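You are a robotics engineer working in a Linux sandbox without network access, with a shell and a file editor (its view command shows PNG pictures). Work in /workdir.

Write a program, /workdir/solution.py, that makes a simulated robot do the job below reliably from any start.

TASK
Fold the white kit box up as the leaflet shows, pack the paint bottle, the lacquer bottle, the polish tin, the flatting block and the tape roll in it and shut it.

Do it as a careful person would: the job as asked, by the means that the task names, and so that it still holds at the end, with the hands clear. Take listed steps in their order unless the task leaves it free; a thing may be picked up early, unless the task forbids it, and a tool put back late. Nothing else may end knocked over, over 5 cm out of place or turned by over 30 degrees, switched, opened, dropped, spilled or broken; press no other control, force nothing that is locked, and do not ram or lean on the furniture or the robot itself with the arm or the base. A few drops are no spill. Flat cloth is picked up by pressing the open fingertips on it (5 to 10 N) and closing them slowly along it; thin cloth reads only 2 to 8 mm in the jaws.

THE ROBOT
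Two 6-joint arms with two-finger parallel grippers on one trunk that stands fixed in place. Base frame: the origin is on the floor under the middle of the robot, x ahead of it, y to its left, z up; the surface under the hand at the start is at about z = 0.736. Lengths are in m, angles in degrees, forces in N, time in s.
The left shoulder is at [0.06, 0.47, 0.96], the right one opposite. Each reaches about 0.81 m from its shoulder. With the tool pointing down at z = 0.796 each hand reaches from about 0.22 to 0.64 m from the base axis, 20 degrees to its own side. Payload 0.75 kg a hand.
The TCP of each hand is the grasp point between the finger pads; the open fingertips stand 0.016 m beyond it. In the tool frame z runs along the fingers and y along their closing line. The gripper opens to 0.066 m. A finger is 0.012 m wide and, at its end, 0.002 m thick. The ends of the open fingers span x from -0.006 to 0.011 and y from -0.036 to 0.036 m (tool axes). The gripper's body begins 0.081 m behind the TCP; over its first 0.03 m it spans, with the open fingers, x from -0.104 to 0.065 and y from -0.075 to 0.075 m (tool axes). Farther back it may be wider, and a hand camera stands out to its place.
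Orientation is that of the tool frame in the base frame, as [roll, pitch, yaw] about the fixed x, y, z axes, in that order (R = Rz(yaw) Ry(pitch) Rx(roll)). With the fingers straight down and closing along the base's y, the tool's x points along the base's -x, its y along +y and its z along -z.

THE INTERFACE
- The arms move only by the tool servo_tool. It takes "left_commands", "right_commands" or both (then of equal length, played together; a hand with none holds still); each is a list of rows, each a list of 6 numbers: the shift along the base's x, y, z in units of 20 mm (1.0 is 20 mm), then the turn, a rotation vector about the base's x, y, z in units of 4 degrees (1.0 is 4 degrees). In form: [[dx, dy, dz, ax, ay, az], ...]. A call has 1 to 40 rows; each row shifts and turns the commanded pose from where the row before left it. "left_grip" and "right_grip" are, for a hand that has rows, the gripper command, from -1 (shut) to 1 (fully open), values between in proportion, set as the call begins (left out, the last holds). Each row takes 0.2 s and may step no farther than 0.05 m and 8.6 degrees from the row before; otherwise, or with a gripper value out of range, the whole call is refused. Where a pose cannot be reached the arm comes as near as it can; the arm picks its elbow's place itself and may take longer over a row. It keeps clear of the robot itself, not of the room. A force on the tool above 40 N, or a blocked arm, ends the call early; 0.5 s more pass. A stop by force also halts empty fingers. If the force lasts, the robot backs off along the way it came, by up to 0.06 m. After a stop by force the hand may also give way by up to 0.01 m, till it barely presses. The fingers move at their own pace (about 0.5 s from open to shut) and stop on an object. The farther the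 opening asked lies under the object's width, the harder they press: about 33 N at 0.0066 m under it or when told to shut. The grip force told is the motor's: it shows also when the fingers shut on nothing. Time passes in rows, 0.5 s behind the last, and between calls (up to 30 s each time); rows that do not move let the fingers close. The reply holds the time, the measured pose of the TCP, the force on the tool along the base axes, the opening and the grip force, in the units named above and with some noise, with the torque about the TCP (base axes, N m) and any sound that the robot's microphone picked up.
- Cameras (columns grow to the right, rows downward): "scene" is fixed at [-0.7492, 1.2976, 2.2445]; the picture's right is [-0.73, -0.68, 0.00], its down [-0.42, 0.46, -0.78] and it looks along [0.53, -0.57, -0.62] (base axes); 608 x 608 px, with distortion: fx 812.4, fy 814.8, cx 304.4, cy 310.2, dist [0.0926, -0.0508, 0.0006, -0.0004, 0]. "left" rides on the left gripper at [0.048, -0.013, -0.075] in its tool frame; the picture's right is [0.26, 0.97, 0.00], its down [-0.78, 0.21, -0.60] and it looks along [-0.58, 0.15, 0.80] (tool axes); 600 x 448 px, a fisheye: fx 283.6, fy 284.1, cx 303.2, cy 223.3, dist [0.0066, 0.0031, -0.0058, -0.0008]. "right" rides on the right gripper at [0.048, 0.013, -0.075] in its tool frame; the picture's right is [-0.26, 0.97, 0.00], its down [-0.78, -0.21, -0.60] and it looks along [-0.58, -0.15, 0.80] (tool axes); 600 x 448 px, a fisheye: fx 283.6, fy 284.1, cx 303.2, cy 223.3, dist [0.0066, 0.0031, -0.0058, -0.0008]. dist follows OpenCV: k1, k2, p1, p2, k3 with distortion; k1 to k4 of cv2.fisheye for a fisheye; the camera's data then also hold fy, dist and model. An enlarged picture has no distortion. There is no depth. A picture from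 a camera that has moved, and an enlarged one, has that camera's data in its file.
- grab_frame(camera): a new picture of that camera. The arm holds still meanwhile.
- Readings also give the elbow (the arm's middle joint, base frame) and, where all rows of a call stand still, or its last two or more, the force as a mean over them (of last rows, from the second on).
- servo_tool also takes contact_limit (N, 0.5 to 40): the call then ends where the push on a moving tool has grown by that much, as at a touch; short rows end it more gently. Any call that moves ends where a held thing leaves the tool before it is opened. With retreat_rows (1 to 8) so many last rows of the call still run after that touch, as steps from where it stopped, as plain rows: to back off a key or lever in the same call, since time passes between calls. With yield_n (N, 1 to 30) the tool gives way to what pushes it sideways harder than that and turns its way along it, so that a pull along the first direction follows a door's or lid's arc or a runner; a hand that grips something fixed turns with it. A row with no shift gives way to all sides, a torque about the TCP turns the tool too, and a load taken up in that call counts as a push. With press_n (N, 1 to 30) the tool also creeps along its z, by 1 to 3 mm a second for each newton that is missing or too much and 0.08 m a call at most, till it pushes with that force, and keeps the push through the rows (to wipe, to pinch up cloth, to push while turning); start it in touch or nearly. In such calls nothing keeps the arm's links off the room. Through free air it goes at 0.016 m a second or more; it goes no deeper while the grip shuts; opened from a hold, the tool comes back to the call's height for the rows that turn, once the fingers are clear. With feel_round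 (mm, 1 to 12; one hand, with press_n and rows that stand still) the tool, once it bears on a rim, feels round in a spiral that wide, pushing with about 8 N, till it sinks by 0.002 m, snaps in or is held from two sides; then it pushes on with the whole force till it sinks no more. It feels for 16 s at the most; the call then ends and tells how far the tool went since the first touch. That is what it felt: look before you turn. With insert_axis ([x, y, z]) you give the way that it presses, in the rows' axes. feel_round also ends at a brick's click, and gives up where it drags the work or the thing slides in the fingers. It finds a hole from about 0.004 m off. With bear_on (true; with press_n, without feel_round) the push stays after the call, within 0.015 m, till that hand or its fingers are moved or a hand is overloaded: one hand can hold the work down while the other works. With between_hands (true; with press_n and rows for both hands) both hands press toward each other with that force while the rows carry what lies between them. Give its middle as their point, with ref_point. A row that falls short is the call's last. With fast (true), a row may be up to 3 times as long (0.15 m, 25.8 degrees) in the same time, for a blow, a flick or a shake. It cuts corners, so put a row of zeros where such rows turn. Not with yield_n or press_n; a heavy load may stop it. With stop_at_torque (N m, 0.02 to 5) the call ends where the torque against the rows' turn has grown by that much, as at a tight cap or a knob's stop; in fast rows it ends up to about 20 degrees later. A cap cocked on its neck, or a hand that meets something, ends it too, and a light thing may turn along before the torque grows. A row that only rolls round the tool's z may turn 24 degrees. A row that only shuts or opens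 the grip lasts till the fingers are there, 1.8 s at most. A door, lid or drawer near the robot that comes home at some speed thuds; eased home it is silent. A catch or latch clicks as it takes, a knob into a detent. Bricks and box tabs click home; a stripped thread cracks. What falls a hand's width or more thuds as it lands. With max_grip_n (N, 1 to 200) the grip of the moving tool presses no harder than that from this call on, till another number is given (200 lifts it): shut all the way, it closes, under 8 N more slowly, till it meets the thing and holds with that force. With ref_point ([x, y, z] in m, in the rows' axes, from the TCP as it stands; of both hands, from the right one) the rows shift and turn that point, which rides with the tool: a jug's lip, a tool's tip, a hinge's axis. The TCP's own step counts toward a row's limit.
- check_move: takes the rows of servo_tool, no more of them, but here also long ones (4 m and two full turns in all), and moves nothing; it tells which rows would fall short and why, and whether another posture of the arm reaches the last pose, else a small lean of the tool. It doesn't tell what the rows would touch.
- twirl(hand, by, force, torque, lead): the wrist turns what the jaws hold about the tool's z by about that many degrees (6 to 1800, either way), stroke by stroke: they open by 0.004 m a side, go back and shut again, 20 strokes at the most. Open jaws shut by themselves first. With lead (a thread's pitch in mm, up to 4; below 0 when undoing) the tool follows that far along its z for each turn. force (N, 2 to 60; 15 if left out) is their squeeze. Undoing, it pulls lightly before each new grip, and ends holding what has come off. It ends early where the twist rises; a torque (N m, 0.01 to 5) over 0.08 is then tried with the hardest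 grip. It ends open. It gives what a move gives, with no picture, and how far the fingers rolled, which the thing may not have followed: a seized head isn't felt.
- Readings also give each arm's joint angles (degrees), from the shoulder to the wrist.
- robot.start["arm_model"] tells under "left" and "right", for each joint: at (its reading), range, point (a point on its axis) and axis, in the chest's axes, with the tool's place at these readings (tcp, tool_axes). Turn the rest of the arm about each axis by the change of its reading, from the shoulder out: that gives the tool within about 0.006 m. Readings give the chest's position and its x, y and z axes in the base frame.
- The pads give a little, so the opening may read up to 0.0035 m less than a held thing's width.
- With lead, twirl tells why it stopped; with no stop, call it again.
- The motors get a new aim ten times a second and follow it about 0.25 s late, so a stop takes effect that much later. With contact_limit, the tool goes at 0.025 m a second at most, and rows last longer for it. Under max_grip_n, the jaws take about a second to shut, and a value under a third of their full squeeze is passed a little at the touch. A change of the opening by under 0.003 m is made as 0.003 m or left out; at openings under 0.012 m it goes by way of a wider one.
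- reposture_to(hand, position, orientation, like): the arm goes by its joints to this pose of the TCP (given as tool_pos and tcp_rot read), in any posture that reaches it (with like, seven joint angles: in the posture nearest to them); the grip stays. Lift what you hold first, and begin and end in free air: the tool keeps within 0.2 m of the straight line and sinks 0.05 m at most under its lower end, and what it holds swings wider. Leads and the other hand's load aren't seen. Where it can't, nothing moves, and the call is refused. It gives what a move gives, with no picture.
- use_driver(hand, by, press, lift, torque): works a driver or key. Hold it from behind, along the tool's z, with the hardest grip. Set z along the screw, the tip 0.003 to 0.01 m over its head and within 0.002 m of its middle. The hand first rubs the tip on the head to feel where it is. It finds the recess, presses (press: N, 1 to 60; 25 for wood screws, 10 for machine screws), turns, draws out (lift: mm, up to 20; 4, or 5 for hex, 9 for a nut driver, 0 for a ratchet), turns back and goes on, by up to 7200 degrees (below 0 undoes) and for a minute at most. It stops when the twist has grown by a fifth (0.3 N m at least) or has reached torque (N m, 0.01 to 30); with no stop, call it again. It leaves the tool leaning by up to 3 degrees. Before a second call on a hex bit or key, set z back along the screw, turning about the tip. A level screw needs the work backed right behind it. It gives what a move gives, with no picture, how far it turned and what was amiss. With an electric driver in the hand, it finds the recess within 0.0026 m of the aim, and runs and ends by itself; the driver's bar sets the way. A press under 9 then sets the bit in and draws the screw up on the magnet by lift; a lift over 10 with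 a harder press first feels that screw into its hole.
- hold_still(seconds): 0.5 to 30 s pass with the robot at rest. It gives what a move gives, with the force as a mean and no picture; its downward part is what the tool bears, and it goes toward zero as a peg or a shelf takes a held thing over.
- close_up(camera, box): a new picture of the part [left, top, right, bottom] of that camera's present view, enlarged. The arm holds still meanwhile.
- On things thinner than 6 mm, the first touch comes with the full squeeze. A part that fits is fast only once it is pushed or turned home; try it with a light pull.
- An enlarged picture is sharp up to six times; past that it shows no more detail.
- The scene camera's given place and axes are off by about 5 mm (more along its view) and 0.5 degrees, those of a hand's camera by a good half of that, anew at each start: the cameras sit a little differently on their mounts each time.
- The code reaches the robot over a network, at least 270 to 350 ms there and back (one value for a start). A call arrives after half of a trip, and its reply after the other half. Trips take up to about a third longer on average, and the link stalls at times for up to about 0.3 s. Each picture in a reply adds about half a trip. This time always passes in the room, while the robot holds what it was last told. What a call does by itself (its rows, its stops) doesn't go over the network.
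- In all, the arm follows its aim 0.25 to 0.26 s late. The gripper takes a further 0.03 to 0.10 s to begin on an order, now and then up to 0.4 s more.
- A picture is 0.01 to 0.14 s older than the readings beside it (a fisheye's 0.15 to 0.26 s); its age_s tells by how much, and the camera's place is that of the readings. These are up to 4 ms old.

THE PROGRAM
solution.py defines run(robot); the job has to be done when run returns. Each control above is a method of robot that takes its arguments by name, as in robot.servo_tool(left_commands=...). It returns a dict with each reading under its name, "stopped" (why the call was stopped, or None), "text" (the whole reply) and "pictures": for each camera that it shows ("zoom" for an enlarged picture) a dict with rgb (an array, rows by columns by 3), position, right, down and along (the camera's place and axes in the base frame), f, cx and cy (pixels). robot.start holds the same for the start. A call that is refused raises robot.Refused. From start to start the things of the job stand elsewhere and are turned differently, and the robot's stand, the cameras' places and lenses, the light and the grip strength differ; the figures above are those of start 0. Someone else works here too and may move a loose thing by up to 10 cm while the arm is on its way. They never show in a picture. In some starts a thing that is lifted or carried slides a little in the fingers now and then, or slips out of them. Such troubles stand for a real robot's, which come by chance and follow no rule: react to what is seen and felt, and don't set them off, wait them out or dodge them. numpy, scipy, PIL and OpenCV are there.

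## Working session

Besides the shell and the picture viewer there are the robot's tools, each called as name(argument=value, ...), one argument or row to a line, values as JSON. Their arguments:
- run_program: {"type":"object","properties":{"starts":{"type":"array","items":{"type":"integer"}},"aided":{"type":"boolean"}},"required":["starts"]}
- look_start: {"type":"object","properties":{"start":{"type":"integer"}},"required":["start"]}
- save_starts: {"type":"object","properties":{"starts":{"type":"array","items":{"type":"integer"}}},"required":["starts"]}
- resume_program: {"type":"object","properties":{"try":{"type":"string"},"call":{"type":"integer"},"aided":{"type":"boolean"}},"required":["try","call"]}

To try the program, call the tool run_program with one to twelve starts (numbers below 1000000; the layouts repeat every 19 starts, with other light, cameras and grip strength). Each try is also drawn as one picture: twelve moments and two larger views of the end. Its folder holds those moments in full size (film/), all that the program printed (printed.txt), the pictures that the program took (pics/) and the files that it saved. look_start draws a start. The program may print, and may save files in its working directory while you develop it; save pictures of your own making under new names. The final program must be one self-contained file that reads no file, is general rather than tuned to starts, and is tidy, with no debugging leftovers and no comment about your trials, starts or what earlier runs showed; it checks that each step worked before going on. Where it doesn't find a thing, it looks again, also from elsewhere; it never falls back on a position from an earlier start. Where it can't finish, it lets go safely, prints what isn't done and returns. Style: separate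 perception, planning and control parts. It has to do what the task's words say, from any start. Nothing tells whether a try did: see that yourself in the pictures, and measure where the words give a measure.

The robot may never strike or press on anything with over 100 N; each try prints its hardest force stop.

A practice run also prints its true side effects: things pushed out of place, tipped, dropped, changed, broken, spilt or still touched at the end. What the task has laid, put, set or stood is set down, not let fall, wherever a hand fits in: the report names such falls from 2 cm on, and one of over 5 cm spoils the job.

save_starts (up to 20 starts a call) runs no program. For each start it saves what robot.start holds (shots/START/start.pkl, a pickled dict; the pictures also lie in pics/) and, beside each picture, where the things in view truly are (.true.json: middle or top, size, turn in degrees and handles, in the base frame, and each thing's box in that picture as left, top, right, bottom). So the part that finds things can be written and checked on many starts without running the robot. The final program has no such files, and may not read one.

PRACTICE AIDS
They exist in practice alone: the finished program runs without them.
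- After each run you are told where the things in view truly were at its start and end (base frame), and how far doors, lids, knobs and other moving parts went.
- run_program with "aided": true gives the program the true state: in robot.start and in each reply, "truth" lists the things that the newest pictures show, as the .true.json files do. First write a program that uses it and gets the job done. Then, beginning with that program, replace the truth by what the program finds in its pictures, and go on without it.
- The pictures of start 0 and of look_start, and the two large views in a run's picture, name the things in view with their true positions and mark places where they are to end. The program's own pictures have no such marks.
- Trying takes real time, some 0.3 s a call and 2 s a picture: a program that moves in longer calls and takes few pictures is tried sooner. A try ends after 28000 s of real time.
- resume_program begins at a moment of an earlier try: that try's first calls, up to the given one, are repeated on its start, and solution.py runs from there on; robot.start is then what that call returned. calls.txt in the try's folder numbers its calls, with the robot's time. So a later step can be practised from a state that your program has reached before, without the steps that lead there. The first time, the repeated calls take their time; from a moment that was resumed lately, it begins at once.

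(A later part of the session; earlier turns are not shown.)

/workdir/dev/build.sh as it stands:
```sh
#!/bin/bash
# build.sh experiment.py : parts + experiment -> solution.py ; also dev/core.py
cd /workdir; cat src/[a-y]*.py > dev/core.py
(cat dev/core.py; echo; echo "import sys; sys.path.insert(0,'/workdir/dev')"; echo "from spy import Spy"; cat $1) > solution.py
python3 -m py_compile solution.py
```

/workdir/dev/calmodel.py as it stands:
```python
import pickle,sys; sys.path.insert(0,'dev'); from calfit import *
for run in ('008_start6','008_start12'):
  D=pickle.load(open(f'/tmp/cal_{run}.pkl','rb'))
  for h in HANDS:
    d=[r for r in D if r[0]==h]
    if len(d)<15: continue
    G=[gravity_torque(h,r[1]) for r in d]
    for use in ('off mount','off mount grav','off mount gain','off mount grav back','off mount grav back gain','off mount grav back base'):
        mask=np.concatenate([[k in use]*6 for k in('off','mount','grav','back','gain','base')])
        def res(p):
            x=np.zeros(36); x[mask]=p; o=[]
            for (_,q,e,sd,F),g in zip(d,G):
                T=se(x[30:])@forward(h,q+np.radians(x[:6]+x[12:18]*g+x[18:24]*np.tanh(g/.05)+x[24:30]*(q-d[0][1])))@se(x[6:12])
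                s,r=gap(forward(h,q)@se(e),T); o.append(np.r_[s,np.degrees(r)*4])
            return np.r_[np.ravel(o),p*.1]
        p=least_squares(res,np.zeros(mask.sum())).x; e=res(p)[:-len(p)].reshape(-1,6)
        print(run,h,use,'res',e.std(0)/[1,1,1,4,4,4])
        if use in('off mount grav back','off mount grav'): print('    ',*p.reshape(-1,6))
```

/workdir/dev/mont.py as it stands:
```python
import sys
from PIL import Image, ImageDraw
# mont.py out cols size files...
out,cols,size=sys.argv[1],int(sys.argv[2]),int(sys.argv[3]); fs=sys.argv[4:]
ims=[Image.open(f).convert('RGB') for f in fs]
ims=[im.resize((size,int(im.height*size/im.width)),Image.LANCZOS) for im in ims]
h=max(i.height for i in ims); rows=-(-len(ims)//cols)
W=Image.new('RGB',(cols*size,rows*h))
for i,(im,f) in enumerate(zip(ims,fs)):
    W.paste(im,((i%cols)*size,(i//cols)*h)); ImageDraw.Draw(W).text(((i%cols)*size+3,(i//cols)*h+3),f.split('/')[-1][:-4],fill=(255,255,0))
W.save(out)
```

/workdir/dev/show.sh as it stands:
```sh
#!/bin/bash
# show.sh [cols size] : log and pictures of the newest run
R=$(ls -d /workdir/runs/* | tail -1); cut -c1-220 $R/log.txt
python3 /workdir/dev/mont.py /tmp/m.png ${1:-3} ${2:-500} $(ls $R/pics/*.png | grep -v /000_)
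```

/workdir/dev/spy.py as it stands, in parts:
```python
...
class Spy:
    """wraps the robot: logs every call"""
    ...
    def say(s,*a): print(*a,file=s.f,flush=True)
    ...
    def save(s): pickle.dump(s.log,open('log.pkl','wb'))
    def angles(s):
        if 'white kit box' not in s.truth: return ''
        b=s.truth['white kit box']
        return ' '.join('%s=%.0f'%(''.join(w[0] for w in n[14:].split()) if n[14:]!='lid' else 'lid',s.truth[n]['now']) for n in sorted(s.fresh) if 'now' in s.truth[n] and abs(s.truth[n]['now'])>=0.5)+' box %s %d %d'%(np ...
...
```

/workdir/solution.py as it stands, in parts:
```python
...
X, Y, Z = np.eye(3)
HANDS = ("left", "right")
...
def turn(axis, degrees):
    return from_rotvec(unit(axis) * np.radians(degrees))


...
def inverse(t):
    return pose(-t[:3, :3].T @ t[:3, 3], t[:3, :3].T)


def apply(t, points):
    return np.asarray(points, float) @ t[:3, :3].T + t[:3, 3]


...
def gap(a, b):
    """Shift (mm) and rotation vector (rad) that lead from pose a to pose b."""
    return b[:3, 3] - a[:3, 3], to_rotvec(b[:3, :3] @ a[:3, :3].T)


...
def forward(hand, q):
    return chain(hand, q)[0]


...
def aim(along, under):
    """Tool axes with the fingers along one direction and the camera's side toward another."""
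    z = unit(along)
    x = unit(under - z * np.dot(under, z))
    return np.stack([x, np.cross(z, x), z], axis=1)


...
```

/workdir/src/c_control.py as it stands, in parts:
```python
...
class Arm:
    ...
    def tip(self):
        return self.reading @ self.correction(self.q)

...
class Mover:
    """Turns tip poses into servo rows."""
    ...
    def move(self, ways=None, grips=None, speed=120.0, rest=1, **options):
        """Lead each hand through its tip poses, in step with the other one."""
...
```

```bash
cd /workdir
cat >> dev/spy.py <<'EOF'
CAL6={'left':([-1.69,0.62,-0.44,3.85,-0.82,0.75],[5.77,-0.47,-7.55,-0.38,0.23,0.77]),'right':([1.07,0.2,-0.12,-2.92,-0.56,0.14],[-1.11,1.85,1.91,-0.31,0.07,0.04])}
EOF
cat > exp/head6.py <<'EOF'
from spy import CAL6
import pickle,os
np.set_printoptions(precision=1,suppress=True,linewidth=200)
class Ex:
    def __init__(s,robot):
        s.d=d=Spy(robot); s.m=m=Mover(d)
        s.scene=pickle.load(open('/workdir/shots/6/start.pkl','rb'))['pictures']['scene']
        for h in HANDS:
            o=np.radians(CAL6[h][0]); o[5]*=2
            m.arms[h].correction=lambda q,h=h,o=o: inverse(forward(h,q))@forward(h,q+o)
            m.arms[h].goal=m.arms[h].tip
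        s.setbox()
    def setbox(s):
        b=s.d.truth['white kit box']; s.B=pose(np.r_[np.array(b['centre'][:2])*1e3,741.8],turn(Z,b['yaw']))
    def W(s,p,R,off=(0,0,0)): return s.B@pose(p,R)@pose(-np.array(off))
    def go(s,tag,ways=None,grips=None,**k):
        s.m.move(ways,grips,**k); o=''
        for h in set(ways or {})|set(grips or {}):
            a=s.m.arms[h]; o+=' %s %s e%s F%s w%.0f'%(h[0],apply(inverse(s.B),a.tip[:3,3]),s.B[:3,:3].T@gap(a.goal,a.tip)[0],a.force.round(),a.width)
        s.d.say(s.d.n,tag,o,'|',s.d.angles())
    def zoom(s,p,half=130): s.d.zoom(apply(s.B,p),half,s.scene)
    def grab(s,h): s.d.grab_frame(camera=h)
def run(robot):
    e=Ex(robot)
    try: main(e)
    finally: e.d.save()
EOF
cat exp/head6.py - > exp/e1.py <<'EOF'
def main(e):
    W=e.W; L,R='left','right'; A=e.m.arms
    e.zoom([100,-20,0])
    RL=aim([0.3,-0.65,-0.7],-Z)
    RR=turn(Y,6)@aim([0,0.5,-1],-Y); s=np.sign(RR[0,1])
    P=lambda u,z,v=-45: W([u,v,z],RR,(6,s*20,0))
    e.go('up',{L:W([40,-5,60],RL),R:P(160,100)},{L:0,R:40})
    e.go('d',{L:W([40,-5,8],RL),R:P(160,10)})
    A[L].loaded=A[R].loaded=True
    e.go('press',{L:W([40,-5,-35],RL),R:P(160,-6)},speed=50)
    e.go('in',{R:P(148,-6)},speed=30); e.grab(R)
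    e.go('in',{R:P(138,-6)},speed=30)
    for a in (5,10,20,30,40,50,60):
        e.go('lift%d'%a,{R:P(96.5+42*np.cos(np.radians(a)),42*np.sin(np.radians(a)))},speed=30)
    e.grab(L); e.grab(R)
    for u in (150,110,140,98,130,85,120,70,110): e.go('fold',{R:P(u,30)},speed=40)
    e.grab(L); e.grab(R)
    for i in range(3): e.d.hold_still(seconds=5); e.d.say(e.d.angles())
EOF
dev/build.sh exp/e1.py
```

```text
(no output)
```

run_program(
  starts=[6],
  aided=true,
)

```text
start 6: the program ran to its end; ended at 61 s after 30 calls; force stops 0; side effects: kit box is still touched; picture: runs/009_start6/film.png
truly, at the start (base frame, m): white kit box middle [0.39, -0.05, 0.742], turned 0.0 degrees; paint bottle middle [0.35, -0.336, 0.751], turned -85.0 degrees; white kit box inside top [0.39, -0.049, 0.743], turned 0.0 degrees; lacquer bottle middle [0.384, -0.455, 0.751], turned -91.0 degrees; polish tin middle [0.49, -0.34, 0.75], turned 131.0 degrees; flatting block middle [0.283, 0.336, 0.75], turned -37.0 degrees; tape roll middle [0.444, 0.369, 0.749], turned 100.0 degrees; white kit box back wall middle [0.39, 0.062, 0.742], turned to -0.0 degrees (shut 90.0, open 0.0); white kit box left back ear middle [0.268, 0.062, 0.742], turned to 0.0 degrees (shut 90.0, open 0.0); white kit box lid middle [0.39, 0.169, 0.742], turned to 0.0 degrees (shut 90.0, open 0.0); white kit box left lid wing middle [0.279, 0.172, 0.742], turned to 0.0 degrees (shut 90.0, open 0.0); white kit box left side middle [0.268, -0.05, 0.742], turned to 0.0 degrees (shut 90.0, open 0.0); white kit box right back ear middle [0.512, 0.061, 0.742], turned to 0.0 degrees (shut 90.0, open 0.0); white kit box right lid wing middle [0.502, 0.172, 0.742], turned to 0.0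 degrees (shut 90.0, open 0.0); white kit box left front ear middle [0.268, -0.163, 0.742], turned to -0.0 degrees (shut 90.0, open 0.0); white kit box right side middle [0.512, -0.05, 0.742], turned to 0.0 degrees (shut 90.0, open 0.0)
truly, at the end (base frame, m): white kit box middle [0.387, -0.05, 0.742], turned -1.0 degrees; paint bottle middle [0.35, -0.336, 0.751], turned -85.0 degrees; white kit box inside top [0.387, -0.049, 0.743], turned -1.0 degrees; lacquer bottle middle [0.384, -0.455, 0.751], turned -91.0 degrees; polish tin middle [0.49, -0.34, 0.75], turned 131.0 degrees; flatting block middle [0.283, 0.336, 0.75], turned -37.0 degrees; white kit box right side middle [0.509, -0.052, 0.742], turned to 0.0 degrees (shut 90.0, open 0.0); white kit box right front ear middle [0.507, -0.165, 0.742], turned to 0.0 degrees (shut 90.0, open 0.0); white kit box front wall middle [0.385, -0.163, 0.742], turned to 0.0 degrees (shut 90.0, open 0.0); white kit box back wall middle [0.389, 0.062, 0.742], turned to 0.0 degrees (shut 90.0, open 0.0); white kit box right back ear middle [0.511, 0.059, 0.742], turned to 0.0 degrees (shut 90.0, open 0.0); white kit box wall top middle [0.384, -0.191, 0.742], turned to -0.0 degrees (shut 90.0, open 0.0); white kit box inner wall middle [0.384, -0.22, 0.742], turned to -0.0 degrees (shut 90.0, open 0.0); white kit box left side middle [0.265, -0.048, 0.742], turned to 0.0 degrees (shut 90.0, open 0.0); white kit box left front ear middle [0.263, -0.161, 0.742], turned to 0.0 degrees (shut 90.0, open 0.0); white kit box lid middle [0.39, 0.169, 0.742], turned to -0.0 degrees (shut 90.0, open 0.0)
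truly, parts that move: white kit box back wall turns from 90 (shut) to 0 (open) degrees: -0 at the start, -0 to -0 on the way, 0 at the end; white kit box left back ear turns from 90 (shut) to 0 (open) degrees: 0 at the start, 0 to 0 on the way, 0 at the end; white kit box lid turns from 90 (shut) to 0 (open) degrees: 0 at the start, 0 to 0 on the way, -0 at the end; white kit box left lid wing turns from 90 (shut) to 0 (open) degrees: 0 at the start, 0 to 0 on the way, 0 at the end; white kit box left side turns from 90 (shut) to 0 (open) degrees: 0 at the start, 0 to 0 on the way, 0 at the end; white kit box right back ear turns from 90 (shut) to 0 (open) degrees: 0 at the start, 0 to 0 on the way, 0 at the end; white kit box right lid wing turns from 90 (shut) to 0 (open) degrees: 0 at the start, 0 to 0 on the way, 0 at the end; white kit box left front ear turns from 90 (shut) to 0 (open) degrees: -0 at the start, -0 to -0 on the way, 0 at the end
```

```bash
cd /workdir; dev/show.sh 3 420
```

```text
2 up  r [139.  -39.4 104.4] e[-1.4  0.2 -0.4] F[-21. -10.  -1.] w40 l [38.3 -5.1 58.4] e[-1.7 -0.1 -1.6] F[-9.  8.  7.] w0 |  box [390, -50, 742] 0 0
3 d  r [138.1 -41.7  11.8] e[-2.3 -2.  -3. ] F[-3. -2.  4.] w40 l [40.4 -5.1  9.4] e[ 0.4 -0.1  1.4] F[-6.  8.  8.] w0 |  box [390, -50, 742] 0 0
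4 press  r [141.8 -39.5   3.4] e[1.4 0.1 4.6] F[-22. -15.  12.] w39 l [ 51.2 -19.9   5. ] e[ 11.2 -14.9  40. ] F[-4.  6. 21.] w0 |  box [390, -50, 742] 0 0
5 in  r [134.  -40.8   3.5] e[ 5.6 -1.1  4.7] F[22. 10. -3.] w40 |  box [390, -50, 742] 0 0
7 in  r [126.1 -41.9   3.6] e[ 7.7 -2.2  4.9] F[25. 11. -5.] w41 |  box [389, -50, 742] 0 0
8 lift5  r [124.7 -42.6   6.6] e[ 5.9 -3.  -1.8] F[18.  8. -8.] w41 | rs=3 box [388, -50, 742] -1 0
9 lift10  r [124.6 -42.8   8.7] e[ 6.3 -3.2 -3.3] F[ 23.  11. -10.] w41 | rs=6 box [388, -50, 742] -1 0
10 lift20  r [116.6 -42.   15.2] e[ 0.2 -2.4 -3.9] F[14.  8. -6.] w40 |  box [387, -50, 742] -1 0
11 lift30  r [114.4 -40.2  21.2] e[ 1.1 -0.6 -4.6] F[18. 10. -7.] w40 |  box [387, -50, 742] -1 0
12 lift40  r [109.6 -39.7  27.2] e[ 0.5 -0.  -4.5] F[17. 10. -7.] w40 |  box [387, -50, 742] -1 0
13 lift50  r [102.7 -39.2  32.6] e[-1.2  0.5 -4.3] F[15.  9. -6.] w40 |  box [387, -50, 742] -1 0
14 lift60  r [ 97.5 -40.2  37.9] e[-0.4 -0.5 -3.3] F[19. 10. -7.] w40 |  box [387, -50, 742] -1 0
17 fold  r [130.2 -38.8  33.7] e[-0.2  0.8 -1.1] F[-18. -10.   2.] w40 |  box [387, -50, 742] -1 0
18 fold  r [ 89.8 -41.   30.7] e[-0.6 -1.4 -4.1] F[17. 10. -6.] w40 |  box [387, -50, 742] -1 0
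19 fold  r [119.9 -39.6  34.1] e[-0.5 -0.  -0.6] F[-18. -10.   2.] w40 |  box [387, -50, 742] -1 0
20 fold  r [ 78.4 -41.4  30.5] e[ 0.  -1.8 -4.3] F[16. 10. -6.] w40 |  box [387, -50, 742] -1 0
21 fold  r [110.  -38.9  33.6] e[-0.4  0.8 -1.2] F[-19. -10.   2.] w40 |  box [387, -50, 742] -1 0
22 fold  r [ 65.7 -41.   31.1] e[ 0.3 -1.3 -3.7] F[15. 10. -5.] w40 |  box [387, -50, 742] -1 0
23 fold  r [100.  -39.7  32.4] e[-0.4 -0.1 -2.3] F[-17. -10.   3.] w40 |  box [387, -50, 742] -1 0
24 fold  r [ 50.3 -42.1  31. ] e[-0.1 -2.5 -3.7] F[15.  9. -6.] w40 |  box [387, -50, 742] -1 0
25 fold  r [ 90.7 -39.8  32.2] e[ 0.3 -0.1 -2.6] F[-16.  -8.   3.] w40 |  box [387, -50, 742] -1 0
 box [387, -50, 742] -1 0
 box [387, -50, 742] -1 0
 box [387, -50, 742] -1 0
```

View /tmp/m.png

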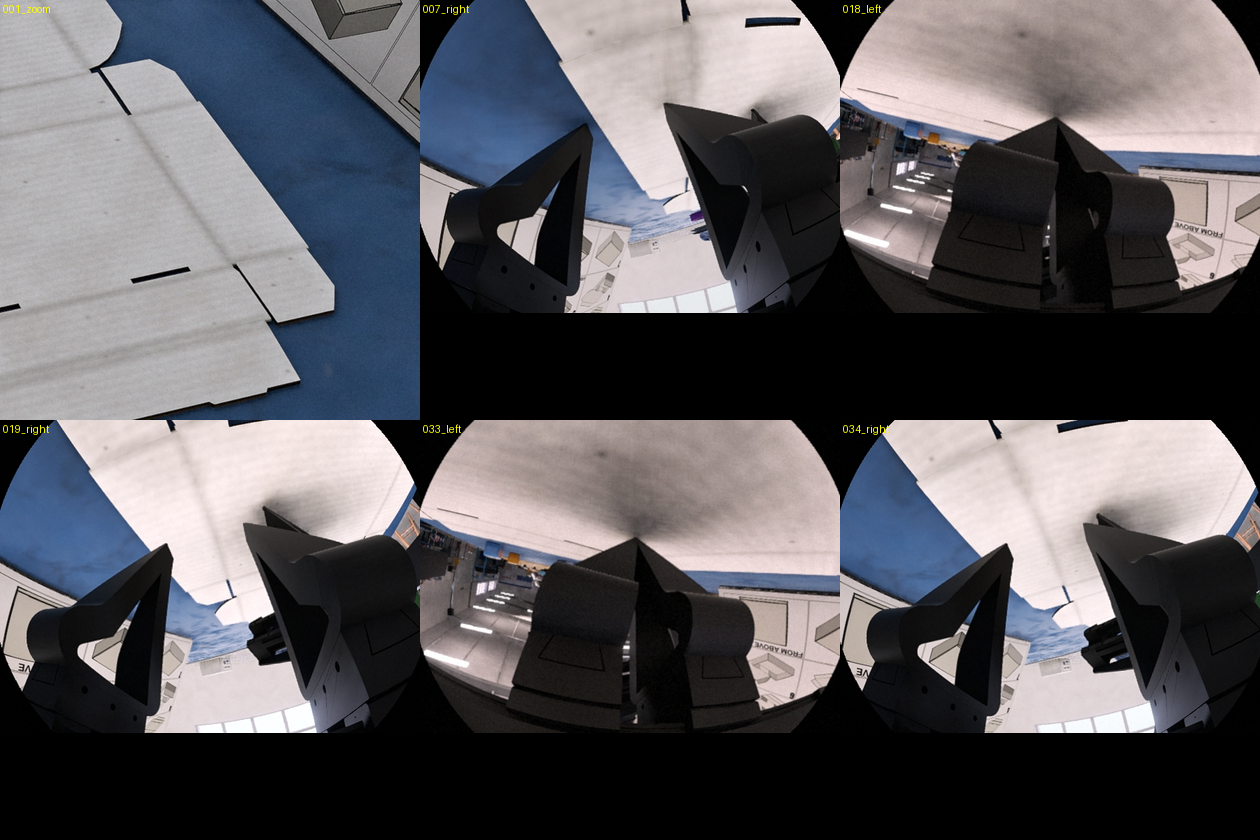

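```bash
cd /workdir && ls -R src dev exp | head -60 && cat src/a_base.py src/b1_box.py
```

```text
dev:
__pycache__
build.sh
calfit.py
calmodel.py
core.py
geom.py
id.py
id2.py
kin.py
lib0.py
mont.py
rect.py
show.sh
spy.py
top.py

dev/__pycache__:
kin.cpython-313.pyc
lib0.cpython-313.pyc
spy.cpython-313.pyc

exp:
cal.py
e1.py
head6.py

src:
a_base.py
b1_box.py
b2_see.py
c_control.py
import cv2
import numpy as np
from scipy.spatial.transform import Rotation

# ============================================================== geometry helpers
# Lengths are in millimetres; poses are 4 x 4 matrices.

X, Y, Z = np.eye(3)
HANDS = ("left", "right")


def unit(v):
    v = np.asarray(v, float)
    return v / np.linalg.norm(v, axis=-1, keepdims=True)


def from_rotvec(v):
    return cv2.Rodrigues(np.asarray(v, float))[0]


def to_rotvec(m):
    return Rotation.from_matrix(m).as_rotvec()


def turn(axis, degrees):
    return from_rotvec(unit(axis) * np.radians(degrees))


def pose(point=(0, 0, 0), axes=np.eye(3)):
    t = np.eye(4)
    t[:3, :3], t[:3, 3] = axes, point
    return t


def inverse(t):
    return pose(-t[:3, :3].T @ t[:3, 3], t[:3, :3].T)


def apply(t, points):
    return np.asarray(points, float) @ t[:3, :3].T + t[:3, 3]


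def about(point, axis, degrees):
    r = turn(axis, degrees)
    return pose(point - r @ point, r)


def gap(a, b):
    """Shift (mm) and rotation vector (rad) that lead from pose a to pose b."""
    return b[:3, 3] - a[:3, 3], to_rotvec(b[:3, :3] @ a[:3, :3].T)


def blend(a, b, share):
    shift, spin = gap(a, b)
    return pose(a[:3, 3] + shift * share, from_rotvec(spin * share) @ a[:3, :3])


def wrap(degrees, period=360.0):
    return (degrees + period / 2) % period - period / 2


# ============================================================== arm model

SHOULDER = {"left": np.array([60.0, 470.0, 960.0]), "right": np.array([60.0, -470.0, 960.0])}
READ_SIGN = {"left": np.array([-1, 1, 1, -1, 1, -1]), "right": np.ones(6)}
JOINT_LOW = np.radians([-175, -104, 2, -175, -105, -175])
JOINT_HIGH = np.radians([175, 70, 178, 175, 126, 175])
UPPER_ARM = np.array([59.55, 0.0, 300.0])
FOREARM, WRIST_TO_TCP = 300.0, 199.74
TIP = pose((3.0, 0.0, 16.0))  # the point between the fingertips, in the tool frame


def chain(hand, q):
    """The tip's pose, and a point on and the direction of each joint's axis."""
    r1 = from_rotvec(Z * q[0])
    elbow = SHOULDER[hand] + r1 @ from_rotvec(Y * q[1]) @ UPPER_ARM
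    r3 = r1 @ from_rotvec(Y * (q[1] + q[2] - np.pi / 2))
    wrist = elbow + r3[:, 0] * FOREARM
    r4 = r3 @ from_rotvec(X * q[3])
    r5 = r4 @ from_rotvec(Y * q[4])
    r = r5 @ from_rotvec(X * q[5]) @ turn(Y, 90)
    points = np.array([SHOULDER[hand], SHOULDER[hand], elbow, wrist, wrist, wrist])
    axes = np.array([Z, r1[:, 1], r1[:, 1], r3[:, 0], r4[:, 1], r5[:, 0]])
    return pose(wrist + r[:, 2] * WRIST_TO_TCP, r) @ TIP, points, axes


def forward(hand, q):
    return chain(hand, q)[0]


def wrist_of(tip):
    return apply(tip, -TIP[:3, 3] - Z * WRIST_TO_TCP)


def joints_for(hand, tip):
    """Joint angles for a tip pose (elbow up, wrist bent down); stretched if it is too far."""
    w = wrist_of(tip) - SHOULDER[hand]
    heading, reach, span = np.arctan2(w[1], w[0]), np.hypot(w[0], w[1]), np.linalg.norm(w)
    upper = np.linalg.norm(UPPER_ARM)
    rise = np.arctan2(w[2], reach) + np.arccos(min(1.0, (upper**2 + span**2 - FOREARM**2) / (2 * upper * span)))
    shoulder = np.pi / 2 - rise - np.arctan2(UPPER_ARM[0], UPPER_ARM[2])
    pitch = np.arctan2(upper * np.sin(rise) - w[2], reach - upper * np.cos(rise))
    m = (from_rotvec(Z * heading) @ from_rotvec(Y * pitch)).T @ tip[:3, :3] @ turn(Y, -90)
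    return np.array([heading, shoulder, pitch - shoulder + np.pi / 2, np.arctan2(m[1, 0], -m[2, 0]),
                     np.arccos(np.clip(m[0, 0], -1, 1)), np.arctan2(m[0, 1], m[0, 2])])


def gravity_torque(hand, q):
    """The torque of the arm's own weight about each joint, in N m."""
    tip, points, axes = chain(hand, q)
    _, shoulder, elbow, wrist = points[:4]
    links = ((0.93, shoulder + 0.7 * (elbow - shoulder), 2), (0.9, elbow + 0.65 * (wrist - elbow), 3),
             (0.7, wrist + tip[:3, :3] @ (-20, 0, 100), 6))
    return sum(np.cross(axes, middle - points)[:, 2] * -0.00981 * mass * (np.arange(6) < joints)
               for mass, middle, joints in links)


def sag(hand, q):
    return np.radians([0, 0.12, 0.15, 0.85, 0.65, 0]) * gravity_torque(hand, q)


def aim(along, under):
    """Tool axes with the fingers along one direction and the camera's side toward another."""
    z = unit(along)
    x = unit(under - z * np.dot(under, z))
    return np.stack([x, np.cross(z, x), z], axis=1)


# ============================================================== box model
# Box frame: x across the base, y from the front wall toward the lid, z up from the card's middle plane.
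# A panel is given as it lies in the flat blank; "+" and "-" name the panels at positive and negative x.

CARD = 3.0


def mirrored(half):
    return half + [(-x, y) for x, y in reversed(half)]


def make_panels():
    """name: (parent, a point on the crease, the crease's axis, outline)."""
    panels = {
        "base": (None, None, None, mirrored([(96.5, -86.5), (96.5, 86.5)])),
        "front": ("base", (0, -86.5), -X, mirrored([(98, -137.7), (98, -86.5)])),
        "rim": ("front", (0, -137.7), -X, mirrored([(93.7, -144.5), (94, -137.7)])),
        "inner": ("rim", (0, -144.5), -X, mirrored([(36, -194.5), (37.5, -197.5), (69.5, -197.5), (71, -194.5),
                                                    (90.5, -194.5), (93.7, -144.5)])),
        "back": ("base", (0, 86.5), X, mirrored([(96.5, 86.5), (96.5, 137.4)])),
        "lid": ("back", (0, 137.4), X, mirrored([(92, 137.4), (92, 300.4)])),
        "flap": ("lid", (0, 300.4), X, mirrored([(86.7, 300.4), (75.5, 342)])),
    }
    for s, sign in ((1, "+"), (-1, "-")):
        outlines = {
            "side": ("base", (96.5, 0), -s * Y, [(96.5, -83.5), (147.3, -83.5), (147.3, 83.5), (96.5, 83.5)]),
            "front ear": ("side" + sign, (0, -83), -X,
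                          [(99.8, -144.3), (135.5, -144.3), (145.3, -124.5), (145.3, -83), (99.8, -83)]),
            "back ear": ("side" + sign, (0, 83), X,
                         [(99.8, 83), (145.5, 83), (145.5, 121), (135.5, 140.3), (99.8, 140.3)]),
            "wing": ("lid", (92, 0), -s * Y, [(92, 143.3), (100, 144), (108, 149), (117, 159), (126, 173),
                                              (134.5, 190), (134.5, 277), (92, 293)]),
        }
        for name, (parent, point, axis, outline) in outlines.items():
            panels[name + sign] = (parent, (s * point[0], point[1]), axis, [(s * x, y) for x, y in outline][::s])
    return {n: (parent, None if p is None else np.r_[p, 0.0], axis, np.array(outline, float))
            for n, (parent, p, axis, outline) in panels.items()}


PANELS = make_panels()


def panel_poses(place, folds):
    """For each panel, the transform from the flat blank to the base frame."""
    poses = {}
    for name, (parent, point, axis, _) in PANELS.items():
        poses[name] = place if parent is None else poses[parent] @ about(point, axis, folds.get(name, 0.0))
    return poses


def inside(outline, points):
    """Which of the points lie within the polygon."""
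    a, b = outline, np.roll(outline, -1, axis=0)
    x, y = points[:, :1], points[:, 1:2]
    crossing = a[:, 0] + (y - a[:, 1]) * (b[:, 0] - a[:, 0]) / (b[:, 1] - a[:, 1] + 1e-9)
    return (((a[:, 1] > y) != (b[:, 1] > y)) & (x < crossing)).sum(axis=1) % 2 == 1


def make_edges(spacing=3.0):
    """For each panel, points along its cut edges and the outward normals there."""
    edges = {}
    for name, (_, _, _, outline) in PANELS.items():
        points, normals = [], []
        for a, b in zip(outline, np.roll(outline, -1, axis=0)):
            count = int(np.linalg.norm(b - a) / spacing)
            for share in (np.arange(count) + 0.5) / count if count > 1 else []:
                points.append(np.r_[a + (b - a) * share, 0])
                normals.append(np.cross(unit(np.r_[b - a, 0]), Z))
        points, normals = np.array(points), np.array(normals)
        free = ~np.any([inside(p[3], points + normals * 0.8) for p in PANELS.values()], axis=0)
        edges[name] = points[free], normals[free]
    slots = np.array([(s * x, y, 0) for s in (1, -1) for x in np.arange(38, 70, spacing) for y in (-83.3, -79.0)])
    edges["base"] = slots, np.outer(np.where(slots[:, 1] < -81, 1, -1), Y)
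    return edges


EDGES = make_edges()
```

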